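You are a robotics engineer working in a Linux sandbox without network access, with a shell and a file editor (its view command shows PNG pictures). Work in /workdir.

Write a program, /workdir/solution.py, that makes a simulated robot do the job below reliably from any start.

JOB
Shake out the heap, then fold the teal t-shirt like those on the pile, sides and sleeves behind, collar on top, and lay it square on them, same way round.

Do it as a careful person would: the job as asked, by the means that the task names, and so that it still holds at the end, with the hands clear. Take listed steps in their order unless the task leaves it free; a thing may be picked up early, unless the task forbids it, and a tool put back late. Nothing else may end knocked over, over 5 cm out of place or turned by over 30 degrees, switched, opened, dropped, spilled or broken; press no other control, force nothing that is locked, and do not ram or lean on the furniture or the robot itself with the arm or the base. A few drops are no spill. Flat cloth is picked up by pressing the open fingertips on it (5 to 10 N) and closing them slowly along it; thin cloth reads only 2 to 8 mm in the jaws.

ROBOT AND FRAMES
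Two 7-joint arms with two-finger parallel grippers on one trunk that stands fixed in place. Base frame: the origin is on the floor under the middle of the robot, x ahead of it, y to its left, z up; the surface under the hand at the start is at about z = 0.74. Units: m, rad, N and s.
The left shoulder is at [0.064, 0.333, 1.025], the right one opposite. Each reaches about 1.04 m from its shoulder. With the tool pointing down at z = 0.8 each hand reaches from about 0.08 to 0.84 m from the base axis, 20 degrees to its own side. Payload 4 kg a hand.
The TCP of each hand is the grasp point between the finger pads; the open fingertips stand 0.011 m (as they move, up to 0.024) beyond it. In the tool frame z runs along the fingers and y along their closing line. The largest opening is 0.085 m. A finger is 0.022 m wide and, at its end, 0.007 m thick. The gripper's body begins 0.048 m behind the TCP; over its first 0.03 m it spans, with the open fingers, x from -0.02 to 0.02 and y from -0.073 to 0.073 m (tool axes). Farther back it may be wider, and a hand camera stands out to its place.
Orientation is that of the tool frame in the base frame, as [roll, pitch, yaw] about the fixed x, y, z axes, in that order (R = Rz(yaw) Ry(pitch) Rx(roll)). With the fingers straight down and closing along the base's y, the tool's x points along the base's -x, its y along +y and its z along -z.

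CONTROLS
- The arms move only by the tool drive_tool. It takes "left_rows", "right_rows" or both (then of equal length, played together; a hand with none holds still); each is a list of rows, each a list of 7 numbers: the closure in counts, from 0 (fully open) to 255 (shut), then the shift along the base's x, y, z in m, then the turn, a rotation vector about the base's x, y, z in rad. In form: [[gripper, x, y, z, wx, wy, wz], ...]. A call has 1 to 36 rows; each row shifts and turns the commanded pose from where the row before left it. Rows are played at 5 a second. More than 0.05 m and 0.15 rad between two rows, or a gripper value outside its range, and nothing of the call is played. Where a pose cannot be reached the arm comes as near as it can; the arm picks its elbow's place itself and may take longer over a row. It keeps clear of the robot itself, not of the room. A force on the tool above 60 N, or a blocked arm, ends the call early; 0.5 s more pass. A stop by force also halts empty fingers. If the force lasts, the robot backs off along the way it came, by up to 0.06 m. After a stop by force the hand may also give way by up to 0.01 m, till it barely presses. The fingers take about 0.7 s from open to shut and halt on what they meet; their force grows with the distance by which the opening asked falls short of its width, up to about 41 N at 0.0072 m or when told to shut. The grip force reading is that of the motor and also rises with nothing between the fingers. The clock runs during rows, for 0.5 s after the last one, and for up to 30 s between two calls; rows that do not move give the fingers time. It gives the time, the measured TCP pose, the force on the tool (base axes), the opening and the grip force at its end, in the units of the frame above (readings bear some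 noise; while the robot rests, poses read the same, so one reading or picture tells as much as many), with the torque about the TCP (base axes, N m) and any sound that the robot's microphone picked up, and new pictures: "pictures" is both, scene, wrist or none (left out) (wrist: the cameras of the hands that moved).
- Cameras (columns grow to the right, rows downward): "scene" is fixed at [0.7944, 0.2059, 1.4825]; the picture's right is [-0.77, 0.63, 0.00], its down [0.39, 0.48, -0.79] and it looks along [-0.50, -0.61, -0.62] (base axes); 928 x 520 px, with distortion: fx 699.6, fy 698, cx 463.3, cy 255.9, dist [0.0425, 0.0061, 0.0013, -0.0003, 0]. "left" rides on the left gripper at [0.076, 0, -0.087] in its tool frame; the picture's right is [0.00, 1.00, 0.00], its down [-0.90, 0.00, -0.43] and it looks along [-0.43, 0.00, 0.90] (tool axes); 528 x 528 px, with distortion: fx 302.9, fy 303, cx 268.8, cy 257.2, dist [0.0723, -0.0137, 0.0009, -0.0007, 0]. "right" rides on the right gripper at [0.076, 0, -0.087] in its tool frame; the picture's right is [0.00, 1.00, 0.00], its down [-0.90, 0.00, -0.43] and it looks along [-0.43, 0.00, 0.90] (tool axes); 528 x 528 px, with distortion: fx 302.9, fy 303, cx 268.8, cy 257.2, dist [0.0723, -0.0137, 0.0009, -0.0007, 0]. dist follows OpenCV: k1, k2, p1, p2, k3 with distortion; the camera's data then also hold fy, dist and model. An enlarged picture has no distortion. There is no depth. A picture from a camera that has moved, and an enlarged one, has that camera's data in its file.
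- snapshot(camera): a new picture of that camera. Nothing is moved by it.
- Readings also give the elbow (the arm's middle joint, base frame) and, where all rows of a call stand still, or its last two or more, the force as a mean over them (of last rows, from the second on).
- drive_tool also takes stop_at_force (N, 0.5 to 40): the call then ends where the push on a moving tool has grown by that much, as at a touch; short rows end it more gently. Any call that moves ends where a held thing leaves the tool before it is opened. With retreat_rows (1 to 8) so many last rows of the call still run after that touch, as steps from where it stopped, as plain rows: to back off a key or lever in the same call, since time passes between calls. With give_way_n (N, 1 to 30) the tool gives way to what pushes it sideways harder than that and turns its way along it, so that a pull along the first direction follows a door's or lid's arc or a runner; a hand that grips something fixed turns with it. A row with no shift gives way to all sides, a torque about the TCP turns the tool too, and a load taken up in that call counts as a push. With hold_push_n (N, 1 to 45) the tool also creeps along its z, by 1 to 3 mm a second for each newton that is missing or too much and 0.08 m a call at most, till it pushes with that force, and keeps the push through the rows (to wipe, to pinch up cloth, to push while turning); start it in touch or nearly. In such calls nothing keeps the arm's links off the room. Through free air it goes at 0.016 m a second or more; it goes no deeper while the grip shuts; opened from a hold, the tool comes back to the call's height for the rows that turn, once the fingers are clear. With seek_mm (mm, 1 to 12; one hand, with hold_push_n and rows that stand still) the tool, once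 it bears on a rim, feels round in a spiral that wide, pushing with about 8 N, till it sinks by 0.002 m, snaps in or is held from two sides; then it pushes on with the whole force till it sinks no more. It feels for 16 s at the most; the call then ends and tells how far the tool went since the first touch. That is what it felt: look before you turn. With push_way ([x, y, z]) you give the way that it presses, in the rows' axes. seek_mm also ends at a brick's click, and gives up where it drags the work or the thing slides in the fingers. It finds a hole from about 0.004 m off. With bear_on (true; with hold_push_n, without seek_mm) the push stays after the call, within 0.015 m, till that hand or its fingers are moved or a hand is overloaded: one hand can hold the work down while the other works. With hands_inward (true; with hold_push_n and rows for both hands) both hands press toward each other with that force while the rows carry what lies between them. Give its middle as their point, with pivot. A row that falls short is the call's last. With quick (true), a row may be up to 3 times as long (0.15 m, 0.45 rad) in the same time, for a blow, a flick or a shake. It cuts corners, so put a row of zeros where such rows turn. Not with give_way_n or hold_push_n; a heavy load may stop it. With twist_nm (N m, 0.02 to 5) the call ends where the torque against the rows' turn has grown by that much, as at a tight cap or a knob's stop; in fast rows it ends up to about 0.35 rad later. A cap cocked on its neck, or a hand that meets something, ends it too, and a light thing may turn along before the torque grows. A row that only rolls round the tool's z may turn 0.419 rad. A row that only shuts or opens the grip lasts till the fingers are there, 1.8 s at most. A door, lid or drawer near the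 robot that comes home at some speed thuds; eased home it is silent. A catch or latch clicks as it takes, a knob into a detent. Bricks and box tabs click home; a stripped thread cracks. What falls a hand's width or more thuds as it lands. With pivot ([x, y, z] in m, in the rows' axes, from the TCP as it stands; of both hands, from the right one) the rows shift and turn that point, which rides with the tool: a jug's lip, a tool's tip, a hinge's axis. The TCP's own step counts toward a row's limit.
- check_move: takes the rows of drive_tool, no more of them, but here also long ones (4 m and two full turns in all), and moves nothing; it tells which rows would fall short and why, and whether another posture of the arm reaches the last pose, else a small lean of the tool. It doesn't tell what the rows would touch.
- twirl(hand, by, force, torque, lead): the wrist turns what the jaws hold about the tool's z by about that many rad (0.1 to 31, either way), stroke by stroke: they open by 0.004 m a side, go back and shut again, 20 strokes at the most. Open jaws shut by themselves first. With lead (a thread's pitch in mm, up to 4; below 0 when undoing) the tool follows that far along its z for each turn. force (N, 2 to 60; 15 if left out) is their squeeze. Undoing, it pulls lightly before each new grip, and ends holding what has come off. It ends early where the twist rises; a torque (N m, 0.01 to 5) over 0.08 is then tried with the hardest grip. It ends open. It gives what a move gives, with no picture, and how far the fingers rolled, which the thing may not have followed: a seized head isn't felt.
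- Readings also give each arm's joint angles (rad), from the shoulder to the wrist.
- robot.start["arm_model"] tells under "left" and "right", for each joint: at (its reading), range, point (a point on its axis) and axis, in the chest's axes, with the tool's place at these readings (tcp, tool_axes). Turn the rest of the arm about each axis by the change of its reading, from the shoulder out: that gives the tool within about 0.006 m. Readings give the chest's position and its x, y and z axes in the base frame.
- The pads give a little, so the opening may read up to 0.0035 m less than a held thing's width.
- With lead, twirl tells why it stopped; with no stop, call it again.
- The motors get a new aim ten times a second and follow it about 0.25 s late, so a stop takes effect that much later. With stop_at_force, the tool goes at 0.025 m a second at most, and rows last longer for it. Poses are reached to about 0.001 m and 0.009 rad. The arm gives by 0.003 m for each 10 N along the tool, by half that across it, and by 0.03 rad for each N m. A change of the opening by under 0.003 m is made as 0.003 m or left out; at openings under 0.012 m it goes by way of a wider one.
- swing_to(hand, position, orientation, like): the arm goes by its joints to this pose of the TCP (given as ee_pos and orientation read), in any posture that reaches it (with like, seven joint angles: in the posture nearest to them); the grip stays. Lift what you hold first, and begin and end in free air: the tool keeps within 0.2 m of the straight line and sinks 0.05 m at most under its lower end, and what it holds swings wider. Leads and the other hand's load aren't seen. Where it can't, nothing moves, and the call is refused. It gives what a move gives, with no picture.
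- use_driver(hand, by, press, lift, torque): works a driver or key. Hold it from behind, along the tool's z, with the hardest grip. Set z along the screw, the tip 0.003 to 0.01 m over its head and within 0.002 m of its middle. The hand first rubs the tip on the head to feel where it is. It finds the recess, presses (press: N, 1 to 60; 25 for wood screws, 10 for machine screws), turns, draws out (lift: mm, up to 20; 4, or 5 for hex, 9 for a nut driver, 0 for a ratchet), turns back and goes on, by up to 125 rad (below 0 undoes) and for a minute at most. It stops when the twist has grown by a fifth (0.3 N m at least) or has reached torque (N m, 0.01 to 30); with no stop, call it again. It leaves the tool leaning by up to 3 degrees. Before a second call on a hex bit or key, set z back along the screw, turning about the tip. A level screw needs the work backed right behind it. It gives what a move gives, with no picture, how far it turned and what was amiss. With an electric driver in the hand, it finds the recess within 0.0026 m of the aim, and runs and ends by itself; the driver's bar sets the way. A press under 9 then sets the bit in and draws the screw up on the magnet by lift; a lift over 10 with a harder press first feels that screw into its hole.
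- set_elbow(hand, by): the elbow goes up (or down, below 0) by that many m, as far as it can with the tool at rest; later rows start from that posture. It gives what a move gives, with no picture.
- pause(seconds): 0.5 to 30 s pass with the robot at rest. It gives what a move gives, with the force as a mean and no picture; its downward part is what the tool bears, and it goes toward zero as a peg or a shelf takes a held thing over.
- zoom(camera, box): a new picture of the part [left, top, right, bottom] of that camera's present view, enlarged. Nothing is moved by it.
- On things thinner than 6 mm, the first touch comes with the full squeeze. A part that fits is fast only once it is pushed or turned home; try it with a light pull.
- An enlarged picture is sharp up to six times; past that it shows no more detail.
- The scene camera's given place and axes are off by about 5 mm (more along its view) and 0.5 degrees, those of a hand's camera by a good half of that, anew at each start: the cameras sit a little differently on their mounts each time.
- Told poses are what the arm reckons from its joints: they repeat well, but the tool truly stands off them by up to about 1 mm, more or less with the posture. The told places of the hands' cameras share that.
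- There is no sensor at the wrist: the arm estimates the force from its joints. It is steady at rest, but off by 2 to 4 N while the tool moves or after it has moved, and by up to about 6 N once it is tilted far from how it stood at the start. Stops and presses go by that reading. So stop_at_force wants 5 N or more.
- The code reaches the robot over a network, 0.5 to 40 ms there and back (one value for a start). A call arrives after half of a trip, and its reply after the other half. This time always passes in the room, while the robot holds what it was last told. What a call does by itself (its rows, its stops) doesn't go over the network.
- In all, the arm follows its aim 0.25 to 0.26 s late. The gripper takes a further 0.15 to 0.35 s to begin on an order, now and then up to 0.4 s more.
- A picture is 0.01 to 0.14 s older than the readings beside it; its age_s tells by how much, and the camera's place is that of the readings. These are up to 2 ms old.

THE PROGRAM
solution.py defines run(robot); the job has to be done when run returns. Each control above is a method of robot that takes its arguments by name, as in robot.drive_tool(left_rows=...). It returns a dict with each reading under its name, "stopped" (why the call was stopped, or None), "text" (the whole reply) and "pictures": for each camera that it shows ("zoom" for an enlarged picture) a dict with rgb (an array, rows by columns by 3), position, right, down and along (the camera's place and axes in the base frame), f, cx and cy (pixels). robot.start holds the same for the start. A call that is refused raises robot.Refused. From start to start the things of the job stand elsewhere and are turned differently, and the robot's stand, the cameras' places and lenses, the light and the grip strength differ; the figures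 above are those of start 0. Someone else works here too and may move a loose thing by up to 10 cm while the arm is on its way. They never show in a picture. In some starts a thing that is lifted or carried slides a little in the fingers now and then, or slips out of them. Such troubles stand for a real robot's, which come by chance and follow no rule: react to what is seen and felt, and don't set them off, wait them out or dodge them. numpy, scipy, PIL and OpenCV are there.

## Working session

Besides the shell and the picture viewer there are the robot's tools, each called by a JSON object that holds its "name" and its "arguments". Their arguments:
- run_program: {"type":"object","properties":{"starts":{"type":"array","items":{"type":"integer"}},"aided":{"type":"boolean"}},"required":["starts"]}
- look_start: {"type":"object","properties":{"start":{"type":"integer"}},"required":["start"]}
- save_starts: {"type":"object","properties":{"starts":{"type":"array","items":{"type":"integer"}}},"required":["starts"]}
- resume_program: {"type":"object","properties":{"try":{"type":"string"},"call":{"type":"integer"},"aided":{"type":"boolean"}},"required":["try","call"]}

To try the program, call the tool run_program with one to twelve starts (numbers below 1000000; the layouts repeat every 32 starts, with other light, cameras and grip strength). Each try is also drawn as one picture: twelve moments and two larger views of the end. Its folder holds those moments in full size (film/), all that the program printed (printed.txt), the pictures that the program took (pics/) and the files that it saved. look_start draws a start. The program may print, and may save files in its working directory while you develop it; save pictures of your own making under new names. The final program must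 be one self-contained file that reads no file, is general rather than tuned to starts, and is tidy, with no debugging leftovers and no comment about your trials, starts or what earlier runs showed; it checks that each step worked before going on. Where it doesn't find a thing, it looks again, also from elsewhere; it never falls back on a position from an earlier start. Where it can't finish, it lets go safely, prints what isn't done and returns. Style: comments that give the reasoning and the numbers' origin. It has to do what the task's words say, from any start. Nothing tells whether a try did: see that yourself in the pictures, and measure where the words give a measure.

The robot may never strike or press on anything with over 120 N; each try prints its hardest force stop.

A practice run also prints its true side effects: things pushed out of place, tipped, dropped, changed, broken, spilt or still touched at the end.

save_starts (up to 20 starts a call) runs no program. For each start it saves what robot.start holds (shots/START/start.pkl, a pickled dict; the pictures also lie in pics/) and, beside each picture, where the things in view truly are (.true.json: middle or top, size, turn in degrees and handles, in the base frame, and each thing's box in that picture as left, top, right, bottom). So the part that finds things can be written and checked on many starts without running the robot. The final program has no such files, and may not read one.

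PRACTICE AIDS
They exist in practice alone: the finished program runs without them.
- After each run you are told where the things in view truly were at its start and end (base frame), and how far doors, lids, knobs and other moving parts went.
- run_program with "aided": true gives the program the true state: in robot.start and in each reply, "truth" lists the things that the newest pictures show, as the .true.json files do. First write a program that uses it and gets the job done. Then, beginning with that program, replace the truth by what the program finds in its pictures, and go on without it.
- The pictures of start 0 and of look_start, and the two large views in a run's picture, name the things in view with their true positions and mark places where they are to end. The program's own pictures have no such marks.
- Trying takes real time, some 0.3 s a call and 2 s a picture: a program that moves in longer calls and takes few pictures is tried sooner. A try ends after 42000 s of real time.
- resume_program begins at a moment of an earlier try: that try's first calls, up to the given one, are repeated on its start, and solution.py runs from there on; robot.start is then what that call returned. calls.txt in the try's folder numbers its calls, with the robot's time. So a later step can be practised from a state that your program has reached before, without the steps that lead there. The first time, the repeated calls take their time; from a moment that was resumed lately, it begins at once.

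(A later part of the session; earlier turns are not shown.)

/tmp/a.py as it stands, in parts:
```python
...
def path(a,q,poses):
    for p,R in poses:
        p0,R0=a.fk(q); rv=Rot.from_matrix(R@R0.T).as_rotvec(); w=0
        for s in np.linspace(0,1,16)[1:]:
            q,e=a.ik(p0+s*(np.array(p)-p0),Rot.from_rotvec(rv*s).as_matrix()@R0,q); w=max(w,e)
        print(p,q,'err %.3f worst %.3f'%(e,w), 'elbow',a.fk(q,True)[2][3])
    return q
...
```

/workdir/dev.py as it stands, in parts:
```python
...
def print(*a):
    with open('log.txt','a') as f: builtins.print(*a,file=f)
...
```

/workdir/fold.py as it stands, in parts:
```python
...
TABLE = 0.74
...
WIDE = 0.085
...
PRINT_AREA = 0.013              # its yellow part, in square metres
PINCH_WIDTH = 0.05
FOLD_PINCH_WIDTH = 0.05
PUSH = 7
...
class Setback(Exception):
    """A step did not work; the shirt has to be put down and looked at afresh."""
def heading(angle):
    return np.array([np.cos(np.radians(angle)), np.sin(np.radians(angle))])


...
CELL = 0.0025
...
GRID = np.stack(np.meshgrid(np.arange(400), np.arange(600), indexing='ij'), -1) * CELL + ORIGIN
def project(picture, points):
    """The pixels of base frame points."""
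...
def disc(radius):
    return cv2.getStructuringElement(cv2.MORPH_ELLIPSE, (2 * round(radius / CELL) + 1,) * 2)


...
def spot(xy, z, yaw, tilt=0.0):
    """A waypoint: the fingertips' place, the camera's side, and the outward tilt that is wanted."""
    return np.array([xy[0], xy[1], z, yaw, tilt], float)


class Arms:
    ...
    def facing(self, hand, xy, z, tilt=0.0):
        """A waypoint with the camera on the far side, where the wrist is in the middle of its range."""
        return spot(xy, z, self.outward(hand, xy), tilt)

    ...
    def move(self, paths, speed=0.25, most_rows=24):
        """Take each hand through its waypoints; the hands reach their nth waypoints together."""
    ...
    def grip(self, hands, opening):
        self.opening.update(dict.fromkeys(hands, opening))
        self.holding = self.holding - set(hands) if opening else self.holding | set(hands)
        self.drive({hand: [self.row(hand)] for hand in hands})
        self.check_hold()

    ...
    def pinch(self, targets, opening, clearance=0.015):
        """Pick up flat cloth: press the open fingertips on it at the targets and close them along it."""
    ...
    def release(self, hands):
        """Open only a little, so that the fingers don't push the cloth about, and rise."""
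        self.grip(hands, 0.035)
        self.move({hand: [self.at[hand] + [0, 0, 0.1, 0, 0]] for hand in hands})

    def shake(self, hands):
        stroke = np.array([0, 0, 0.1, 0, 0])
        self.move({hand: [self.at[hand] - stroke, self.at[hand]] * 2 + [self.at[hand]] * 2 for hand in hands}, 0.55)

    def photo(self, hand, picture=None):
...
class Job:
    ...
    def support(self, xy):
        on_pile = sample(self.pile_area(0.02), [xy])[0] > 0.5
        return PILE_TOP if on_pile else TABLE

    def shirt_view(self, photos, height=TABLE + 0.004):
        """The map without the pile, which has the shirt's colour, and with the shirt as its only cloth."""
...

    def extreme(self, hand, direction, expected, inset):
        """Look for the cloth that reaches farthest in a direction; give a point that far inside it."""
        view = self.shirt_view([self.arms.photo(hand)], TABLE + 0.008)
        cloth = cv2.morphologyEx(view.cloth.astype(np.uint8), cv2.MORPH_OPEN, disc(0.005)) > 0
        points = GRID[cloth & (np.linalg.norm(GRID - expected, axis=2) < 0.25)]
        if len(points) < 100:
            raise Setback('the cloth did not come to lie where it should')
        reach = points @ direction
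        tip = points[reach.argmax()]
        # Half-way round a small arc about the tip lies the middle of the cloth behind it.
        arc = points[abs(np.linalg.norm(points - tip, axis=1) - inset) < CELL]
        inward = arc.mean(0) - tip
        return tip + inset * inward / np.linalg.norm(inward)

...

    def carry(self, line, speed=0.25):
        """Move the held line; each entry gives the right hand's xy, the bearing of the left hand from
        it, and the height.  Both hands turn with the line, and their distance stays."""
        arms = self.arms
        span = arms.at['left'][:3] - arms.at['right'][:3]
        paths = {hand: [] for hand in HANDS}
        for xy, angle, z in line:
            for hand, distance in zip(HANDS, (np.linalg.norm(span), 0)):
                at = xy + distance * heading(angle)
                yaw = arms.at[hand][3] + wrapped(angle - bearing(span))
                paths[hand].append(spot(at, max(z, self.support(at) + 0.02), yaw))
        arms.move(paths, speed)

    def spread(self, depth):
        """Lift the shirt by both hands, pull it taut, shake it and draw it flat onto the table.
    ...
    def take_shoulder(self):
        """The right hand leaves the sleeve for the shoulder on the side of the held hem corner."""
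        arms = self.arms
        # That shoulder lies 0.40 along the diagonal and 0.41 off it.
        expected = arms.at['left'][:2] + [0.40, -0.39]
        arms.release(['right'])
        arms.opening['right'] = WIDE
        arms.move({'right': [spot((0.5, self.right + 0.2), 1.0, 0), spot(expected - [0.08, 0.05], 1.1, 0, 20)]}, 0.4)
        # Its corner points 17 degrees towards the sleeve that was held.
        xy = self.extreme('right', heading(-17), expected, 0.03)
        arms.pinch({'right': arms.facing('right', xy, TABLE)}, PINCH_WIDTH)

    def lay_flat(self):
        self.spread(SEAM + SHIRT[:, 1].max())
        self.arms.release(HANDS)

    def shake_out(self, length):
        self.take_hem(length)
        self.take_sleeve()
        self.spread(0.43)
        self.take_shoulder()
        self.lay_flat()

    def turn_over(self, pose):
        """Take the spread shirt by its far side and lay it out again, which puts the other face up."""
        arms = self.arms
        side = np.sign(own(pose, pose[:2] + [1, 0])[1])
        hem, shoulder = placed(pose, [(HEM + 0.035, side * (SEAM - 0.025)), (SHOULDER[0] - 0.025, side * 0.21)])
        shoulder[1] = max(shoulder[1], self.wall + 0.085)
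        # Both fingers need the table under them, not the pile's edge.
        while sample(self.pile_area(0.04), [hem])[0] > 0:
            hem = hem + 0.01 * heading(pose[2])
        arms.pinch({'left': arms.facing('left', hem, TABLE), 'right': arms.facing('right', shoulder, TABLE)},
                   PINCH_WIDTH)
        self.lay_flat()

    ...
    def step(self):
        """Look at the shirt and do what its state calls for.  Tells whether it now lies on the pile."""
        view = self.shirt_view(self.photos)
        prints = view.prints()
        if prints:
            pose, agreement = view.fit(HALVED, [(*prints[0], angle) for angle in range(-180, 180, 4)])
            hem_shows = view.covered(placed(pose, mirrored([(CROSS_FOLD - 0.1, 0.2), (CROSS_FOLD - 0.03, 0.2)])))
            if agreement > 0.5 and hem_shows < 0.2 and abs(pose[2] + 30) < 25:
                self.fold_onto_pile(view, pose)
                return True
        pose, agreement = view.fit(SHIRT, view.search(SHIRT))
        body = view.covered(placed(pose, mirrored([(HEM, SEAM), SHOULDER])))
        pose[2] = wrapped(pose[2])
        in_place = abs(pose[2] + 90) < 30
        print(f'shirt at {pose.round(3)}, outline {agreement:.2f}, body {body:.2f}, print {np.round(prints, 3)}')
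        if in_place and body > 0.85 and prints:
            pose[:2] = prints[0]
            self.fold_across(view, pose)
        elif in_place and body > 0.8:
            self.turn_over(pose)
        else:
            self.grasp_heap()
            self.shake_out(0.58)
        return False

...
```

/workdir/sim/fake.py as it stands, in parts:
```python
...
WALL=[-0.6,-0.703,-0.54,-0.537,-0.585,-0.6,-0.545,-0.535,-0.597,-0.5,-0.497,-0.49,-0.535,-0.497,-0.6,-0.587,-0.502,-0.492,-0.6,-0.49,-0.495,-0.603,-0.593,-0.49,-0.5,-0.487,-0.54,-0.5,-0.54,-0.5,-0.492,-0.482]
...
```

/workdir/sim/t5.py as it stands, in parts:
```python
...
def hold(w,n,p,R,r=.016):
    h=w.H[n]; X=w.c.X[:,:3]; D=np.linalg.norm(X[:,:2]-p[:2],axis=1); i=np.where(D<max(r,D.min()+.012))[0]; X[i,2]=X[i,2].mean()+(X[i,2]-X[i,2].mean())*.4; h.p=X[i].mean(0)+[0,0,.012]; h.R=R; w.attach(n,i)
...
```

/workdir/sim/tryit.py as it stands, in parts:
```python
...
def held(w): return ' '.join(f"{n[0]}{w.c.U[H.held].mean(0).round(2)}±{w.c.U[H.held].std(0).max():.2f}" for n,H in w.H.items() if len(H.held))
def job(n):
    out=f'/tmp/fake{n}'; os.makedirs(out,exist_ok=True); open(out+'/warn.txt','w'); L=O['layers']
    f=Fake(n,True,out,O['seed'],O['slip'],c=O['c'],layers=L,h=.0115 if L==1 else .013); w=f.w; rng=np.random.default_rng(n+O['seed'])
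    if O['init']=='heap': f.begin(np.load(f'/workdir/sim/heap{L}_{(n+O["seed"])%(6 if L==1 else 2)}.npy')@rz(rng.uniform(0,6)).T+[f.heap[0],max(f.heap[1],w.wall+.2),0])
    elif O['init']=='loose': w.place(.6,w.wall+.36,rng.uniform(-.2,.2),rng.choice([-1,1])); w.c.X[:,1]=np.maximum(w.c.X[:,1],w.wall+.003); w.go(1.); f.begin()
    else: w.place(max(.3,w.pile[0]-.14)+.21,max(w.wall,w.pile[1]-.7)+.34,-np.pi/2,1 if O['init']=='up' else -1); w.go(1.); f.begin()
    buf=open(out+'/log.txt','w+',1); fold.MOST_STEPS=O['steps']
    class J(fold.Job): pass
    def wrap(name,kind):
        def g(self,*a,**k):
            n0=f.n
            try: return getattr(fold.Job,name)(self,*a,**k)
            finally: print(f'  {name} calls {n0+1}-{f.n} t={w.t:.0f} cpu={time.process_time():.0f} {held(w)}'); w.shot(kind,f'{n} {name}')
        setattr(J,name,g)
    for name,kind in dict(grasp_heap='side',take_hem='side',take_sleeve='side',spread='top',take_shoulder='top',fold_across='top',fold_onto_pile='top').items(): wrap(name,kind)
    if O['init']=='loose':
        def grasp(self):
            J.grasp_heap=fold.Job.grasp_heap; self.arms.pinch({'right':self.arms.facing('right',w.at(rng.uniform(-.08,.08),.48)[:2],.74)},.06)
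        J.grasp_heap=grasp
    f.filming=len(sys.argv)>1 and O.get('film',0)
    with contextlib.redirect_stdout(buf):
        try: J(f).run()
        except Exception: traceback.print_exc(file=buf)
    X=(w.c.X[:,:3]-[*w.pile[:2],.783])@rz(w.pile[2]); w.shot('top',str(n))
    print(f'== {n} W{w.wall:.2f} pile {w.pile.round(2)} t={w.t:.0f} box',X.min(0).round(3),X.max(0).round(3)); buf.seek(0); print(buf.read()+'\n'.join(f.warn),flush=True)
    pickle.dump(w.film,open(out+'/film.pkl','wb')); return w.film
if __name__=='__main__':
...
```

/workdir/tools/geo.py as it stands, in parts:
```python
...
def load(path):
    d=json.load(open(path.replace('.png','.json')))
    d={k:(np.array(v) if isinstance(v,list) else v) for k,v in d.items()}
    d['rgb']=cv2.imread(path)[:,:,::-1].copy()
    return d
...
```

```bash
cd /workdir; cat /tmp/bash_jobs.1000/3f9847b1f100/stdout | grep -v "left q2" | cut -c1-170; ls /tmp/bash_jobs.1000/3f9847b1f100/
```

```text
== 1 W-0.70 pile [0.44 0.06 0.02] t=123 box [ 0.001 -0.442 -0.041] [ 0.249 -0.23   0.026]
shirt at [ 0.66  -0.342  0.342], outline 0.93, body 1.00, print [[ 0.66  -0.343]]
  take_hem calls 9-16 t=31 cpu=13 l[0.07 0.02]±0.18 r[-0.05  0.48]±0.02
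  take_sleeve calls 17-22 t=42 cpu=23 l[0.07 0.02]±0.18
setback: the shirt is not in view
shirt at [  0.924   0.644 -10.   ], outline 0.00, body 0.00, print []
  take_hem calls 35-39 t=68 cpu=45 r[0.01 0.14]±0.15
setback: the shirt is not in view
shirt at [  0.154   0.624 -30.   ], outline 0.00, body 0.00, print []
  take_hem calls 52-56 t=93 cpu=69 r[0.02 0.39]±0.14
setback: the shirt is not in view
shirt at [  0.974   0.604 -25.   ], outline 0.00, body 0.00, print []
  take_hem calls 69-73 t=118 cpu=97 r[0.02 0.36]±0.17
setback: the shirt is not in view
not done: the shirt could not be folded onto the pile

== 0 W-0.60 pile [ 0.44  0.11 -0.19] t=123 box [ 0.067 -0.412 -0.041] [ 0.317 -0.171  0.018]
shirt at [ 0.657 -0.23   3.316], outline 0.71, body 1.00, print [[ 0.657 -0.233]]
  take_hem calls 9-16 t=31 cpu=13 l[0.14 0.01]±0.10 r[-0.08  0.48]±0.02
  take_sleeve calls 17-22 t=42 cpu=23 l[0.14 0.01]±0.10
setback: the shirt is not in view
shirt at [ 1.04e-01  6.44e-01 -1.30e+02], outline 0.00, body 0.00, print []
  take_hem calls 35-39 t=68 cpu=45 r[-0.06  0.24]±0.14
setback: the shirt is not in view
shirt at [   1.064    0.614 -145.   ], outline 0.00, body 0.00, print []
  take_hem calls 52-56 t=93 cpu=71 r[-0.01  0.45]±0.17
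setback: the shirt is not in view
shirt at [   1.064    0.644 -150.   ], outline 0.00, body 0.00, print []
  take_hem calls 69-73 t=118 cpu=105 r[0.   0.38]±0.23
setback: the shirt is not in view
not done: the shirt could not be folded onto the pile
== 2 W-0.54 pile [0.49 0.16 0.19] t=136 box [-0.183 -0.172 -0.029] [0.188 0.139 0.029]
shirt at [ 0.656 -0.18  -5.448], outline 0.92, body 1.00, print []
  take_hem calls 9-16 t=31 cpu=120 l[-0.2   0.02]±0.01 r[0.05 0.47]±0.01
  take_sleeve calls 17-25 t=47 cpu=132 l[-0.2   0.02]±0.01 r[0.25 0.52]±0.03
  spread calls 26-30 t=59 cpu=140 l[-0.2   0.02]±0.01 r[0.25 0.52]±0.03
  take_shoulder calls 31-37 t=67 cpu=144 l[-0.2   0.02]±0.01 r[-0.31  0.47]±0.02
  spread calls 38-42 t=77 cpu=152 l[-0.2   0.02]±0.01 r[-0.31  0.47]±0.02
shirt at [  0.584  -0.236 -75.304], outline 0.70, body 0.99, print []
  spread calls 51-55 t=97 cpu=161 l[0.2  0.16]±0.01 r[0.21 0.54]±0.01
shirt at [  0.509  -0.248 -90.226], outline 0.62, body 0.97, print [[ 0.509 -0.251]]
  fold_across calls 61-68 t=116 cpu=171 
  fold_onto_pile calls 72-80 t=134 cpu=183 
call 66: right upper wall =0.008
call 66: right fore wall =0.010
call 75: left cam right wrist =0.023
call 77: left cam right wrist =0.013
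call 78: left cam right wrist =0.011
== 5 W-0.60 pile [0.47 0.2  0.02] t=175 box [-0.009 -0.504 -0.041] [ 0.232 -0.206  0.026]
shirt at [ 0.659 -0.236  6.926], outline 0.94, body 1.00, print []
  take_hem calls 9-16 t=31 cpu=125 l[0.1  0.02]±0.01 r[0.   0.48]±0.02
  take_sleeve calls 17-25 t=47 cpu=138 l[0.1  0.02]±0.01 r[-0.06  0.59]±0.01
  spread calls 26-30 t=58 cpu=146 l[0.1  0.02]±0.01 r[-0.06  0.59]±0.01
  take_shoulder calls 31-37 t=66 cpu=151 l[0.1  0.02]±0.01 r[0.18 0.54]±0.10
  spread calls 38-42 t=77 cpu=160 l[0.1  0.02]±0.01 r[0.18 0.54]±0.10
shirt at [  0.104  -0.826 -95.   ], outline 0.00, body 0.00, print []
  take_hem calls 55-62 t=107 cpu=181 l[-0.11  0.55]±0.02 r[-0.    0.15]±0.17
  take_sleeve calls 63-68 t=119 cpu=192 l[-0.11  0.55]±0.02
setback: the shirt is not in view
shirt at [ 0.124 -0.706 35.   ], outline 0.00, body 0.00, print []
  take_hem calls 81-85 t=145 cpu=216 r[0.01 0.42]±0.17
setback: the shirt is not in view
shirt at [ 1.084 -0.826 30.   ], outline 0.00, body 0.00, print []
  take_hem calls 98-102 t=170 cpu=252 r[0.07 0.24]±0.11
setback: the shirt is not in view
not done: the shirt could not be folded onto the pile
== 9 W-0.50 pile [0.43 0.26 0.05] t=137 box [-0.185 -0.172 -0.025] [0.188 0.133 0.029]
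shirt at [ 0.662 -0.129  8.807], outline 0.92, body 1.00, print [[ 0.66  -0.131]]
  take_hem calls 9-16 t=31 cpu=196 l[-0.21  0.02]±0.01 r[0.02 0.48]±0.02
  take_sleeve calls 17-25 t=47 cpu=210 l[-0.21  0.02]±0.01 r[0.3 0.5]±0.02
  spread calls 26-30 t=58 cpu=218 l[-0.21  0.02]±0.01 r[0.3 0.5]±0.02
  take_shoulder calls 31-37 t=67 cpu=222 l[-0.21  0.02]±0.01 r[-0.21  0.54]±0.01
  spread calls 38-42 t=78 cpu=229 l[-0.21  0.02]±0.01 r[-0.21  0.54]±0.01
shirt at [  0.484  -0.159 -90.854], outline 0.64, body 0.99, print []
  spread calls 51-55 t=97 cpu=239 l[0.22 0.04]±0.01 r[0.21 0.53]±0.01
shirt at [  0.48   -0.157 -91.009], outline 0.57, body 0.99, print [[ 0.484 -0.16 ]]
  fold_across calls 61-68 t=116 cpu=250 
  fold_onto_pile calls 72-80 t=135 cpu=265 
call 66: right upper wall =0.009
call 66: right fore wall =0.006
call 75: left cam right wrist =0.021
call 77: left cam right wrist =0.023
== 16 W-0.50 pile [ 0.5   0.18 -0.12] t=118 box [-0.197 -0.172 -0.041] [0.145 0.192 0.036]
shirt at [ 0.657 -0.135  1.419], outline 0.73, body 1.00, print [[ 0.657 -0.139]]
  take_hem calls 12-19 t=32 cpu=280 l[0.15 0.01]±0.02 r[-0.07  0.47]±0.02
  take_sleeve calls 20-28 t=49 cpu=294 l[0.15 0.01]±0.02 r[-0.21  0.54]±0.01
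  spread calls 29-33 t=60 cpu=302 l[0.15 0.01]±0.02 r[-0.21  0.54]±0.01
  take_shoulder calls 34-40 t=68 cpu=307 l[0.15 0.01]±0.02 r[0.31 0.47]±0.01
  spread calls 41-45 t=79 cpu=315 l[0.15 0.01]±0.02 r[0.31 0.47]±0.01
shirt at [  0.57   -0.171 -69.946], outline 0.54, body 0.97, print [[ 0.569 -0.178]]
  fold_across calls 51-58 t=97 cpu=326 
  fold_onto_pile calls 62-70 t=116 cpu=340 
call 67: left cam right wrist =0.023
== 19 W-0.49 pile [ 0.44  0.22 -0.1 ] t=137 box [-0.181 -0.167 -0.018] [0.184 0.147 0.028]
shirt at [ 0.659 -0.131 -1.568], outline 0.90, body 1.00, print []
  take_hem calls 9-16 t=31 cpu=355 l[-0.2   0.02]±0.01 r[-0.03  0.48]±0.02
  take_sleeve calls 17-25 t=47 cpu=370 l[-0.2   0.02]±0.01 r[0.24 0.53]±0.03
  spread calls 26-30 t=58 cpu=380 l[-0.2   0.02]±0.01 r[0.24 0.53]±0.03
  take_shoulder calls 31-37 t=67 cpu=388 l[-0.2   0.02]±0.01 r[-0.3   0.47]±0.02
  spread calls 38-42 t=78 cpu=396 l[-0.2   0.02]±0.01 r[-0.3   0.47]±0.02
shirt at [  0.55   -0.185 -77.927], outline 0.76, body 0.98, print []
  spread calls 51-55 t=97 cpu=407 l[0.21 0.06]±0.01 r[0.21 0.55]±0.01
shirt at [  0.479  -0.176 -90.506], outline 0.66, body 0.98, print [[ 0.478 -0.176]]
  fold_across calls 61-68 t=116 cpu=419 
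  fold_onto_pile calls 72-80 t=135 cpu=433 
call 64: right upper wall =0.009
call 66: right upper wall =0.008
call 66: right fore wall =0.010
== 23 W-0.49 pile [0.43 0.27 0.05] t=138 box [-0.161 -0.627 -0.041] [ 0.349 -0.046  0.018]
shirt at [ 0.657 -0.123  4.237], outline 0.94, body 1.00, print []
  take_hem calls 9-16 t=31 cpu=447 l[0.17 0.02]±0.05 r[-0.06  0.48]±0.02
  take_sleeve calls 17-25 t=47 cpu=461 l[0.17 0.02]±0.05 r[-0.33  0.48]±0.01
  spread calls 26-30 t=59 cpu=470 l[0.17 0.02]±0.05 r[-0.33  0.48]±0.01
  take_shoulder calls 31-37 t=67 cpu=473 l[0.17 0.02]±0.05 r[0.2  0.54]±0.01
  spread calls 38-42 t=78 cpu=481 l[0.17 0.02]±0.05 r[0.2  0.54]±0.01
shirt at [  0.429  -0.123 -83.883], outline 0.51, body 0.83, print [[ 0.434 -0.124]]
  spread calls 51-55 t=97 cpu=491 l[-0.2   0.19]±0.01 r[-0.21  0.54]±0.01
shirt at [  0.461  -0.139 -90.564], outline 0.54, body 0.94, print []
  spread calls 64-68 t=117 cpu=502 l[0.19 0.15]±0.01 r[0.21 0.55]±0.01
shirt at [  0.451  -0.136 -89.216], outline 0.57, body 0.96, print [[ 0.451 -0.138]]
  fold_across calls 74-81 t=136 cpu=513 
not done: the shirt could not be folded onto the pile
call 79: right upper wall =0.009
call 79: right fore wall =-0.003
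== 10 W-0.50 pile [0.52 0.26 0.05] t=153 box [-0.081 -0.447 -0.041] [ 0.113 -0.299  0.008]
shirt at [ 0.658 -0.122 10.592], outline 0.89, body 1.00, print []
  take_hem calls 9-16 t=31 cpu=275 l[-0.21  0.02]±0.02 r[0.05 0.48]±0.01
  take_sleeve calls 17-25 t=47 cpu=290 l[-0.21  0.02]±0.02 r[0.18 0.56]±0.07
  spread calls 26-30 t=59 cpu=300 l[-0.21  0.02]±0.02 r[0.18 0.56]±0.07
  take_shoulder calls 31-37 t=67 cpu=305 l[-0.21  0.02]±0.02 r[-0.08  0.31]±0.26
  spread calls 38-42 t=78 cpu=314 l[-0.21  0.02]±0.02 r[-0.08  0.31]±0.26
shirt at [   0.363   -0.414 -133.312], outline 0.29, body 0.67, print []
  take_hem calls 52-56 t=99 cpu=333 r[-0.01  0.34]±0.12
setback: the shirt is not in view
shirt at [ 1.34e-01 -7.36e-01  1.45e+02], outline 0.00, body 0.00, print []
  take_hem calls 69-73 t=124 cpu=365 r[-0.    0.35]±0.18
setback: the shirt is not in view
shirt at [ 0.654 -0.836 80.   ], outline 0.00, body 0.00, print []
  take_hem calls 86-90 t=148 cpu=432 r[0.   0.26]±0.18
setback: the shirt is not in view
not done: the shirt could not be folded onto the pile
call 59: left joint step =0.49
call 76: left joint step =0.49
call 93: left joint step =0.49
== 27 W-0.50 pile [0.41 0.28 0.02] t=118 box [-0.266 -0.174 -0.041] [0.183 0.144 0.023]
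shirt at [ 0.659 -0.13   4.823], outline 0.92, body 1.00, print []
  take_hem calls 9-16 t=31 cpu=527 l[0.2  0.02]±0.01 r[-0.05  0.48]±0.02
  take_sleeve calls 17-25 t=47 cpu=540 l[0.2  0.02]±0.01 r[-0.31  0.47]±0.01
  spread calls 26-30 t=59 cpu=549 l[0.2  0.02]±0.01 r[-0.31  0.47]±0.01
  take_shoulder calls 31-37 t=67 cpu=552 l[0.2  0.02]±0.01 r[0.21 0.54]±0.01
  spread calls 38-42 t=78 cpu=559 l[0.2  0.02]±0.01 r[0.21 0.54]±0.01
shirt at [  0.47   -0.132 -89.617], outline 0.61, body 0.97, print [[ 0.472 -0.138]]
  fold_across calls 48-55 t=97 cpu=570 
  fold_onto_pile calls 59-67 t=116 cpu=583 
call 62: left cam right wrist =0.022
== 29 W-0.50 pile [0.5  0.23 0.02] t=117 box [-0.178 -0.171 -0.024] [0.193 0.134 0.03 ]
shirt at [  0.659  -0.147 -10.52 ], outline 0.93, body 1.00, print [[ 0.657 -0.149]]
  take_hem calls 9-16 t=31 cpu=534 l[0.2  0.02]±0.01 r[0.   0.48]±0.02
  take_sleeve calls 17-25 t=47 cpu=546 l[0.2  0.02]±0.01 r[-0.31  0.47]±0.02
  spread calls 26-30 t=58 cpu=553 l[0.2  0.02]±0.01 r[-0.31  0.47]±0.02
  take_shoulder calls 31-37 t=67 cpu=556 l[0.2  0.02]±0.01 r[0.21 0.54]±0.01
  spread calls 38-42 t=77 cpu=563 l[0.2  0.02]±0.01 r[0.21 0.54]±0.01
shirt at [  0.515  -0.182 -88.611], outline 0.58, body 0.99,
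pid
stderr
stdout
waiter
```

```bash
cd /workdir; pkill -f tryit.py; python - <<'EOF'
import pickle,numpy as np,sys
sys.path.insert(0,'sim')
import fold
from fake import WALL
for n in range(32):
    st=pickle.load(open(f'shots/{n}/start.pkl','rb')); p=st['pictures']['scene']
    pts=np.array([[.6,WALL[n]+.38,z] for z in(.76,.95,1.15)]); u,v=fold.project(p,pts)
    print(n,np.round(p['position'],2),np.round(p['along'],2),round(p['f']),'wall',WALL[n],u.round(),v.round())
EOF
ls runs/008_start11/pics | head -40; grep -E "^#|T " runs/008_start11/log.txt | head -24 | cut -c1-200
```

```text
0 [0.79 0.21 1.48] [-0.5  -0.61 -0.62] 700 wall -0.6 [358. 340. 313.] [509. 398. 233.]
1 [-0.04 -0.55  1.44] [ 0.74  0.32 -0.59] 700 wall -0.703 [501. 506. 513.] [369. 255.  97.]
2 [0.8  0.21 1.44] [-0.44 -0.67 -0.6 ] 700 wall -0.54 [428. 422. 413.] [525. 405. 223.]
3 [0.81 0.26 1.32] [-0.47 -0.74 -0.48] 700 wall -0.537 [414. 406. 395.] [533. 376. 149.]
4 [0.84 0.06 1.53] [-0.52 -0.44 -0.73] 700 wall -0.585 [427. 420. 408.] [489. 401. 259.]
5 [0.77 0.29 1.35] [-0.39 -0.81 -0.45] 700 wall -0.6 [401. 393. 382.] [528. 381. 180.]
6 [0.88 0.09 1.44] [-0.56 -0.51 -0.66] 700 wall -0.545 [458. 457. 455.] [509. 394. 211.]
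7 [0.74 0.29 1.45] [-0.37 -0.7  -0.61] 700 wall -0.535 [386. 373. 354.] [498. 381. 206.]
8 [0.85 0.2  1.32] [-0.55 -0.69 -0.47] 700 wall -0.597 [392. 382. 367.] [531. 375. 154.]
9 [0.67 0.36 1.32] [-0.31 -0.83 -0.47] 700 wall -0.5 [348. 332. 307.] [536. 377. 150.]
10 [0.92 0.12 1.46] [-0.56 -0.5  -0.66] 690 wall -0.497 [499. 506. 517.] [499. 391. 221.]
11 [0.85 0.14 1.48] [-0.55 -0.45 -0.7 ] 700 wall -0.49 [432. 426. 415.] [504. 403. 239.]
12 [0.83 0.06 1.55] [-0.51 -0.42 -0.75] 700 wall -0.535 [446. 442. 436.] [503. 422. 289.]
13 [ 0.87 -0.24  1.53] [-0.57  0.05 -0.82] 658 wall -0.497 [549. 570. 607.] [434. 364. 242.]
14 [0.7  0.31 1.41] [-0.37 -0.77 -0.52] 700 wall -0.6 [335. 317. 290.] [511. 381. 199.]
15 [0.73 0.25 1.44] [-0.41 -0.7  -0.58] 700 wall -0.587 [362. 346. 321.] [518. 396. 216.]
16 [0.62 0.35 1.46] [-0.18 -0.78 -0.6 ] 700 wall -0.502 [387. 375. 356.] [510. 393. 219.]
17 [0.84 0.2  1.35] [-0.54 -0.65 -0.54] 700 wall -0.492 [447. 445. 440.] [558. 409. 182.]
18 [ 0.83 -0.02  1.55] [-0.55 -0.33 -0.76] 700 wall -0.6 [416. 405. 388.] [507. 430. 302.]
19 [0.62 0.28 1.44] [-0.26 -0.73 -0.64] 700 wall -0.49 [357. 337. 303.] [539. 423. 241.]
20 [0.66 0.25 1.5 ] [-0.26 -0.68 -0.68] 700 wall -0.495 [397. 384. 364.] [526. 428. 272.]
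21 [ 0.86 -0.01  1.49] [-0.61 -0.41 -0.68] 700 wall -0.603 [435. 429. 419.] [553. 453. 291.]
22 [0.84 0.06 1.54] [-0.46 -0.52 -0.72] 700 wall -0.593 [462. 461. 461.] [505. 417. 277.]
23 [0.67 0.36 1.35] [-0.28 -0.83 -0.48] 700 wall -0.49 [377. 365. 347.] [556. 405. 191.]
24 [0.72 0.23 1.47] [-0.38 -0.67 -0.64] 700 wall -0.5 [403. 392. 373.] [559. 450. 279.]
25 [0.87 0.01 1.46] [-0.61 -0.38 -0.7 ] 700 wall -0.487 [507. 517. 535.] [564. 465. 295.]
26 [0.87 0.23 1.42] [-0.55 -0.61 -0.57] 700 wall -0.54 [407. 398. 384.] [510. 384. 197.]
27 [0.75 0.22 1.46] [-0.43 -0.61 -0.66] 700 wall -0.5 [393. 379. 356.] [524. 415. 240.]
28 [0.74 0.14 1.57] [-0.38 -0.54 -0.75] 700 wall -0.54 [414. 403. 386.] [507. 429. 302.]
29 [0.94 0.1  1.43] [-0.58 -0.52 -0.63] 700 wall -0.5 [526. 538. 558.] [523. 404. 218.]
30 [0.74 0.19 1.47] [-0.44 -0.59 -0.68] 700 wall -0.492 [399. 385. 362.] [549. 447. 279.]
31 [0.66 0.28 1.46] [-0.31 -0.7  -0.64] 700 wall -0.482 [368. 350. 321.] [535. 424. 249.]
000_left.json
000_left.png
000_right.json
000_right.png
000_scene.json
000_scene.png
006_right.json
006_right.png
006_scene.json
006_scene.png
007_left.json
007_left.png
007_scene.json
007_scene.png
008_left.json
008_left.png
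008_scene.json
008_scene.png
009_left.json
009_left.png
009_scene.json
009_scene.png
010_left.json
010_left.png
010_scene.json
010_scene.png
011_left.json
011_left.png
011_right.json
011_right.png
011_scene.json
011_scene.png
012_right.json
012_right.png
012_scene.json
012_scene.png
013_right.json
013_right.png
013_scene.json
013_scene.png
#1 drive_tool t=3.4 wall=10 stop=None
    T [[0.529, -0.297, 0.742], [0.565, -0.305, 0.741], [0.556, -0.375, 0.77], [0.552, -0.362, 0.744]] [0.698, -0.31, 0.819] 0.12 0.881
#2 swing_to t=7.7 wall=22 stop=None
    T [[0.529, -0.297, 0.742], [0.565, -0.305, 0.741], [0.556, -0.375, 0.77], [0.552, -0.362, 0.744]] [0.698, -0.31, 0.819] 0.12 0.881
#3 swing_to t=10.0 wall=28 stop=None
    T [[0.529, -0.297, 0.742], [0.565, -0.305, 0.741], [0.556, -0.375, 0.77], [0.552, -0.362, 0.744]] [0.698, -0.31, 0.819] 0.12 0.881
#4 drive_tool t=12.0 wall=69 stop=None
    T [[0.529, -0.297, 0.742], [0.565, -0.305, 0.741], [0.556, -0.375, 0.77], [0.552, -0.362, 0.744]] [0.705, -0.311, 0.811] 0.13 0.866
#5 drive_tool t=19.6 wall=626 stop=None
    T [[0.673, -0.222, 1.184], [0.562, -0.185, 1.111], [0.714, -0.181, 1.321], [0.599, -0.253, 1.478]] [0.649, -0.188, 1.657] 0.08 1.738
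#6 drive_tool t=22.5 wall=774 stop=None
    T [[0.674, -0.22, 1.184], [0.564, -0.175, 1.111], [0.718, -0.174, 1.321], [0.599, -0.25, 1.477]] [0.649, -0.188, 1.657] 0.08 1.738
#7 drive_tool t=24.6 wall=876 stop=None
    T [[0.673, -0.219, 1.184], [0.564, -0.175, 1.111], [0.718, -0.175, 1.322], [0.598, -0.251, 1.478]] [0.648, -0.188, 1.657] 0.08 1.738
#8 drive_tool t=26.9 wall=962 stop=None
    T [[0.673, -0.219, 1.184], [0.564, -0.175, 1.111], [0.718, -0.175, 1.321], [0.599, -0.251, 1.478]] [0.649, -0.188, 1.657] 0.08 1.738
#9 drive_tool t=28.9 wall=1041 stop=None
    T [[0.676, -0.218, 1.184], [0.566, -0.177, 1.12], [0.718, -0.175, 1.321], [0.6, -0.251, 1.478]] [0.649, -0.188, 1.657] 0.08 1.738
#10 drive_tool t=35.2 wall=1231 stop=None
    T [[0.687, 0.222, 1.3], [0.598, 0.202, 1.694], [0.687, 0.232, 1.205], [0.586, 0.113, 0.969]] [0.604, 0.157, 1.061] 0.1 1.727
#11 drive_tool t=37.2 wall=1281 stop=None
    T [[0.682, 0.228, 1.301], [0.598, 0.202, 1.695], [0.684, 0.238, 1.207], [0.57, 0.163, 0.97]] [0.596, 0.197, 1.063] 0.08 1.728
#12 drive_tool t=38.7 wall=1330 stop=None
    T [[0.686, 0.224, 1.299], [0.598, 0.202, 1.694], [0.687, 0.233, 1.206], [0.576, 0.159, 0.968]] [0.601, 0.187, 1.06] 0.09 1.727
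```

```bash
cd /workdir; cat tools/sheet.py; ls runs/008_start*/pics/006_scene.png runs/008_start*/pics/011_scene.png; rm -f v/a.png; python tools/sheet.py 260 464 $(ls runs/008_start*/pics/006_scene.png | head -6) $(ls runs/008_start*/pics/011_scene.png | head -6)
```

```text
import sys, cv2, numpy as np, os
# usage: sheet.py height per_row files...
H=int(sys.argv[1]); W=int(sys.argv[2]); ims=[]
for f in sys.argv[3:]:
    im=cv2.imread(f); im=cv2.resize(im,(int(im.shape[1]*H/im.shape[0]),H),interpolation=cv2.INTER_AREA)
    cv2.putText(im,os.path.basename(f)[:-4],(3,14),0,0.45,(0,0,255),1); ims.append(im)
rows=[[]]
for im in ims:
    if sum(i.shape[1] for i in rows[-1])+im.shape[1]>W and rows[-1]: rows.append([])
    rows[-1].append(im)
rows=[np.hstack(r) for r in rows]; w=max(r.shape[1] for r in rows)
cv2.imwrite('/workdir/v/a.png',np.vstack([np.pad(r,((0,0),(0,w-r.shape[1]),(0,0))) for r in rows]))
runs/008_start11/pics/006_scene.png
runs/008_start11/pics/011_scene.png
runs/008_start24/pics/006_scene.png
runs/008_start24/pics/011_scene.png
runs/008_start30/pics/006_scene.png
runs/008_start30/pics/011_scene.png
runs/008_start31/pics/006_scene.png
runs/008_start31/pics/011_scene.png
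runs/008_start7/pics/006_scene.png
runs/008_start7/pics/011_scene.png
```

View /workdir/v/a.png

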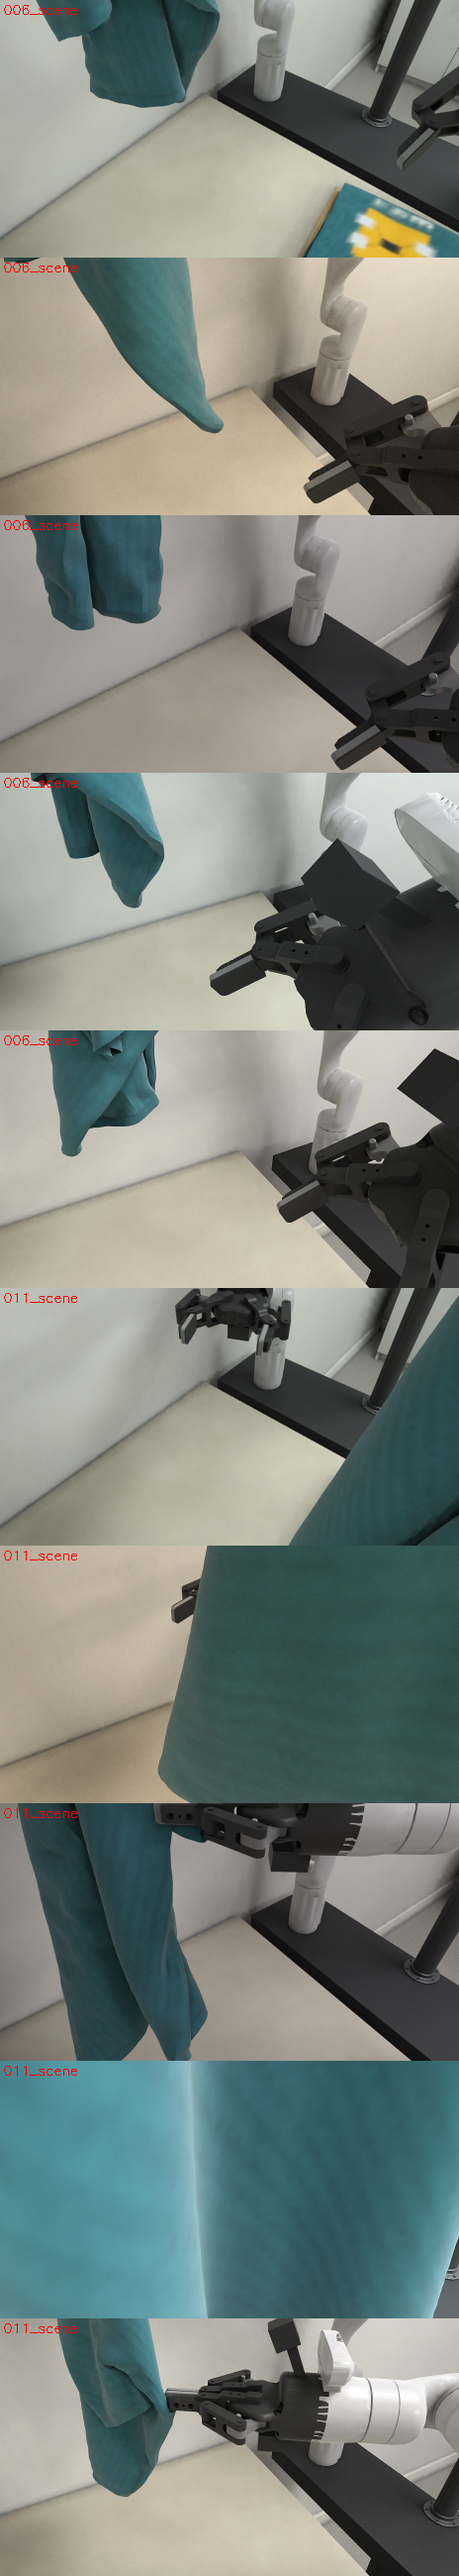

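```bash
cd /workdir; python - <<'EOF'
s=open('fold.py').read()
a=s.index("    def extreme(self")
b=s.index("    def carry(self")
s=s[:a]+'''    def extreme(self, hand, direction, inset):
        """Look for the cloth that reaches farthest in a direction; give a point that far inside it."""
        view = self.shirt_view([self.arms.photo(hand)], TABLE + 0.008)
        points = GRID[cv2.morphologyEx(view.cloth.astype(np.uint8), cv2.MORPH_OPEN, disc(0.005)) > 0]
        tip = points[np.argmax(points @ direction)]
        # Half-way round a small arc about the tip lies the middle of the cloth behind it.
        arc = points[abs(np.linalg.norm(points - tip, axis=1) - inset) < CELL]
        inward = arc.mean(0) - tip if len(arc) else -direction
        return tip + inset * inward / np.linalg.norm(inward)

    def take_extreme(self, hand, direction, watch):
        """Pinch the tip of cloth that reaches farthest in a direction.  After a miss, look again."""
        arms = self.arms
        for tries_left in (2, 1, 0):
            arms.opening[hand] = WIDE
            if np.linalg.norm(arms.at[hand] - watch) > 0.01:
                arms.move({hand: [watch]}, 0.4)
            xy = self.extreme(hand, direction, TIP_INSET + 0.008 * (2 - tries_left))
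            xy[1] = max(xy[1], self.wall + 0.085)
            try:
                return arms.pinch({hand: arms.facing(hand, xy, TABLE)}, PINCH_WIDTH, 0.025)
            except Setback:
                if not tries_left:
                    raise

    # -- shaking out

    def grasp_heap(self, hand):
        """Take the shirt where it is thickest."""
        arms = self.arms

        def thickest(photos):
            view = self.shirt_view(photos, TABLE + 0.06)
            depth = cv2.distanceTransform(view.cloth.astype(np.uint8), cv2.DIST_L2, 5)
            # The open hand is 0.073 wide on either side.
            depth[GRID[..., 1] < self.wall + 0.11] *= 1e-3
            xy = GRID[depth > 0.9 * depth.max()].mean(0)
            return np.maximum(xy, [0.3, self.wall + 0.11]), view.cloth.sum() * CELL ** 2

        xy, size = thickest(self.photos)
        # Look again from close by, since the heap may have been moved meanwhile.
        arms.move({**self.waiting(), hand: [arms.facing(hand, xy, 1.02, 20)]}, 0.4)
        if size < 0.08:
            xy, _ = thickest([arms.photo(hand)])
            # So small a heap stands about 0.14 high: shut the fingers in its top layers.
            arms.move({hand: [arms.facing(hand, xy, TABLE + height) for height in (0.18, 0.08)]}, 0.3)
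            try:
                return arms.grip([hand], 0)
            except Setback:
                pass
        arms.pinch({hand: arms.facing(hand, xy, self.support(xy))}, PINCH_WIDTH, 0.04)

    def waiting(self):
        """Where each hand is out of the other's way."""
        return {'left': [spot((0.5, self.pile[1] + 0.08), 1.15, -30, 15)],
                'right': [spot((0.68, self.right + 0.11), 1.15, 0, 15)]}

    def hang(self, hand, xy):
        """Lift the shirt clear of the table by one hand and shake it."""
        arms = self.arms
        arms.move({**self.waiting(), hand: [arms.facing(hand, (arms.at[hand][:2] + xy) / 2, 1.15, 20)]}, most_rows=10)
        arms.move({hand: [arms.facing(hand, xy, TABLE + DIAGONAL + 0.07)]}, 0.35, most_rows=12)
        arms.shake([hand])

    def take_hem(self):
        """Trail the shirt onto the table from the right hand; the left takes the tip that hung lowest."""
        arms, y = self.arms, self.right
        start, end = np.array([0.73, y + 0.44]), np.array([0.37, y + 0.14])
        self.hang('right', start)
        # Going sideways as fast as down lays the cloth out straight, wherever it first touches.
        arms.move({'right': [arms.facing('right', start, TABLE + DIAGONAL), spot(end, TABLE + 0.28, 0),
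                             spot(end, TABLE + 0.12, 0)]})
        arms.grip(['right'], WIDE)
        watch = arms.facing('left', (0.57, y + 0.44), 1.05, 25)
        arms.move({'right': [spot(end + [0.1, 0], 1.0, 0)] + self.waiting()['right'],
                   'left': [arms.at['left'], watch]}, 0.45)
        self.take_extreme('left', (start - end) / np.linalg.norm(start - end), watch)

    def take_sleeve(self):
        """The same from the left hand to the right.  Tells whether the shirt hung by its whole diagonal;
        only then is the left hand on a corner, and keeps its hold."""
        arms, y = self.arms, self.right
        start, way = np.array([0.48, y + 0.35]), heading(38)
        self.hang('left', start + [0.08, 0.12])

        def along(distance, height):
            return arms.facing('left', start + distance * way, TABLE + height)

        # Friction holds the trailing cloth in a catenary, so the hand goes sideways faster than down at first.
        watch = spot(start + [0.04, -0.1], 1.05, 0, 15)
        arms.opening['right'] = WIDE
        arms.move({'left': [along(0, DIAGONAL), along(0.22, DIAGONAL - 0.11), along(0.45, DIAGONAL - 0.29)],
                   'right': [arms.at['right'], arms.at['right'], watch]})
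        try:
            whole = (self.extreme('right', -way, TIP_INSET) - start) @ way < 0.2
        except Setback:
            whole = False
        if not whole:
            arms.move({'left': [along(0.56, 0.28), along(0.56, 0.12)]})
            arms.grip(['left'], WIDE)
            arms.move({'left': [along(0.5, 0.3)] + self.waiting()['left']}, 0.45)
            watch = watch + [0.15, 0.15, 0, 0, 0]
        self.take_extreme('right', -way, watch)
        return whole

'''+s[b:]
a=s.index("        arms.release(['right'])\n        arms.opening['right'] = WIDE")
b=s.index("    def lay_flat(self)")
s=s[:a]+'''        arms.release(['right'])
        arms.opening['right'] = WIDE
        watch = spot(expected - [0.08, 0.05], 1.1, 0, 20)
        arms.move({'right': [spot((0.5, self.right + 0.2), 1.0, 0), watch]}, 0.4)
        # Its corner points 17 degrees towards the sleeve that was held.
        self.take_extreme('right', heading(-17), watch)

'''+s[b:]
a=s.index("    def shake_out(self, length)")
b=s.index("    def turn_over(self")
s=s[:a]+'''    def shake_out(self):
        """From a hold of one hand to the shirt lying spread, with its collar to the right."""
        for _ in range(3):
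            if 'left' not in self.arms.holding:
                self.take_hem()
            if self.take_sleeve():
                break
        else:
            raise Setback('no corner of the shirt was caught')
        self.spread(0.43)
        self.take_shoulder()
        self.lay_flat()

'''+s[b:]
s=s.replace("""            self.grasp_heap()
            self.shake_out(0.58)
""","""            self.grasp_heap('right')
            self.shake_out()
""")
s=s.replace("PINCH_WIDTH = 0.05\nFOLD","DIAGONAL = 0.74                 # from a hem corner to the far sleeve\nTIP_INSET = 0.03\nPINCH_WIDTH = 0.05\nFOLD",1)
open('fold.py','w').write(s)
s=open('sim/tryit.py').read()
s=s.replace("def grasp(self):","def grasp(self,hand):")
s=s.replace("buf.seek(0); print(buf.read()+'\\n'.join(f.warn),flush=True)","buf.seek(0); print(buf.read()+'; '.join(x[5:] for x in f.warn if 'left q2' not in x),flush=True)")
open('sim/tryit.py','w').write(s)
EOF
cd sim; time timeout 560 python tryit.py steps=1 0 1 5 10 16 23 2>&1 | cut -c1-400
```

```text
== 1 W-0.70 pile [0.44 0.06 0.02] t=84 box [-0.193 -0.683 -0.041] [ 0.335 -0.081  0.014]
shirt at [ 0.66  -0.342  0.336], outline 0.93, body 1.00, print [[ 0.659 -0.343]]
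  take_hem calls 9-18 t=34 cpu=19 l[0.22 0.03]±0.01
  take_sleeve calls 19-27 t=49 cpu=31 l[0.22 0.03]±0.01 r[-0.31  0.47]±0.01
  spread calls 28-32 t=60 cpu=38 l[0.22 0.03]±0.01 r[-0.31  0.47]±0.01
  take_shoulder calls 33-39 t=69 cpu=42 l[0.22 0.03]±0.01 r[0.21 0.54]±0.01
  spread calls 40-44 t=80 cpu=49 l[0.22 0.03]±0.01 r[0.21 0.54]±0.01
not done: the shirt could not be folded onto the pile

== 0 W-0.60 pile [ 0.44  0.11 -0.19] t=84 box [-0.146 -0.65  -0.041] [0.33  0.001 0.022]
shirt at [ 0.657 -0.23   3.34 ], outline 0.71, body 1.00, print [[ 0.657 -0.233]]
  take_hem calls 9-18 t=34 cpu=19 l[0.21 0.03]±0.01
  take_sleeve calls 19-27 t=49 cpu=31 l[0.21 0.03]±0.01 r[-0.26  0.51]±0.05
  spread calls 28-32 t=60 cpu=38 l[0.21 0.03]±0.01 r[-0.26  0.51]±0.05
  take_shoulder calls 33-39 t=69 cpu=44 l[0.21 0.03]±0.01 r[0.21 0.54]±0.01
  spread calls 40-44 t=80 cpu=52 l[0.21 0.03]±0.01 r[0.21 0.54]±0.01
not done: the shirt could not be folded onto the pile

== 10 W-0.50 pile [0.52 0.26 0.05] t=84 box [-0.306 -0.705 -0.041] [ 0.232 -0.129  0.004]
shirt at [ 0.658 -0.122 10.584], outline 0.89, body 1.00, print []
  take_hem calls 9-18 t=34 cpu=74 l[-0.21  0.03]±0.01
  take_sleeve calls 19-27 t=49 cpu=85 l[-0.21  0.03]±0.01 r[0.18 0.56]±0.05
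  spread calls 28-32 t=60 cpu=93 l[-0.21  0.03]±0.01 r[0.18 0.56]±0.05
  take_shoulder calls 33-39 t=70 cpu=97 l[-0.21  0.03]±0.01 r[-0.24  0.42]±0.18
  spread calls 40-44 t=80 cpu=105 l[-0.21  0.03]±0.01 r[-0.24  0.42]±0.18
not done: the shirt could not be folded onto the pile
12: right q2 =0.03
== 16 W-0.50 pile [ 0.5   0.18 -0.12] t=85 box [-0.173 -0.656 -0.041] [ 0.39  -0.026  0.023]
shirt at [ 0.657 -0.135  1.439], outline 0.72, body 1.00, print [[ 0.657 -0.139]]
  take_hem calls 12-21 t=35 cpu=127 l[0.2  0.03]±0.01
  take_sleeve calls 22-30 t=50 cpu=138 l[0.2  0.03]±0.01 r[-0.3   0.47]±0.01
  spread calls 31-35 t=61 cpu=145 l[0.2  0.03]±0.01 r[-0.3   0.47]±0.01
  take_shoulder calls 36-42 t=70 cpu=149 l[0.2  0.03]±0.01 r[0.21 0.54]±0.01
  spread calls 43-47 t=81 cpu=156 l[0.2  0.03]±0.01 r[0.21 0.54]±0.01
not done: the shirt could not be folded onto the pile
15: right q2 =0.03
== 5 W-0.60 pile [0.47 0.2  0.02] t=142 box [-0.01  -0.395 -0.041] [0.475 0.026 0.015]
shirt at [ 0.659 -0.236  6.933], outline 0.94, body 1.00, print []
  take_hem calls 9-18 t=34 cpu=69 l[0.07 0.02]±0.16
  take_sleeve calls 19-31 t=56 cpu=87 r[-0.03  0.59]±0.03
  take_hem calls 32-41 t=75 cpu=102 l[0.11 0.02]±0.05
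  take_sleeve calls 42-54 t=96 cpu=119 r[-0.06  0.59]±0.05
  take_hem calls 55-64 t=115 cpu=139 l[0.03 0.03]±0.05
  take_sleeve calls 65-77 t=137 cpu=160 r[-0.29  0.5 ]±0.03
setback: no corner of the shirt was caught
not done: the shirt could not be folded onto the pile
12: right q2 =0.03; 35: right q2 =0.03; 58: right q2 =0.03
== 23 W-0.49 pile [0.43 0.27 0.05] t=84 box [-0.204 -0.676 -0.041] [ 0.362 -0.144 -0.002]
shirt at [ 0.657 -0.123  4.244], outline 0.94, body 1.00, print []
  take_hem calls 9-18 t=34 cpu=176 l[0.2  0.03]±0.01
  take_sleeve calls 19-27 t=49 cpu=188 l[0.2  0.03]±0.01 r[-0.3  0.5]±0.02
  spread calls 28-32 t=60 cpu=196 l[0.2  0.03]±0.01 r[-0.3  0.5]±0.02
  take_shoulder calls 33-39 t=69 cpu=200 l[0.2  0.03]±0.01 r[0.21 0.54]±0.01
  spread calls 40-44 t=80 cpu=207 l[0.2  0.03]±0.01 r[0.21 0.54]±0.01
not done: the shirt could not be folded onto the pile

real	3m30.215s
user	6m14.519s
sys	0m0.470s
```

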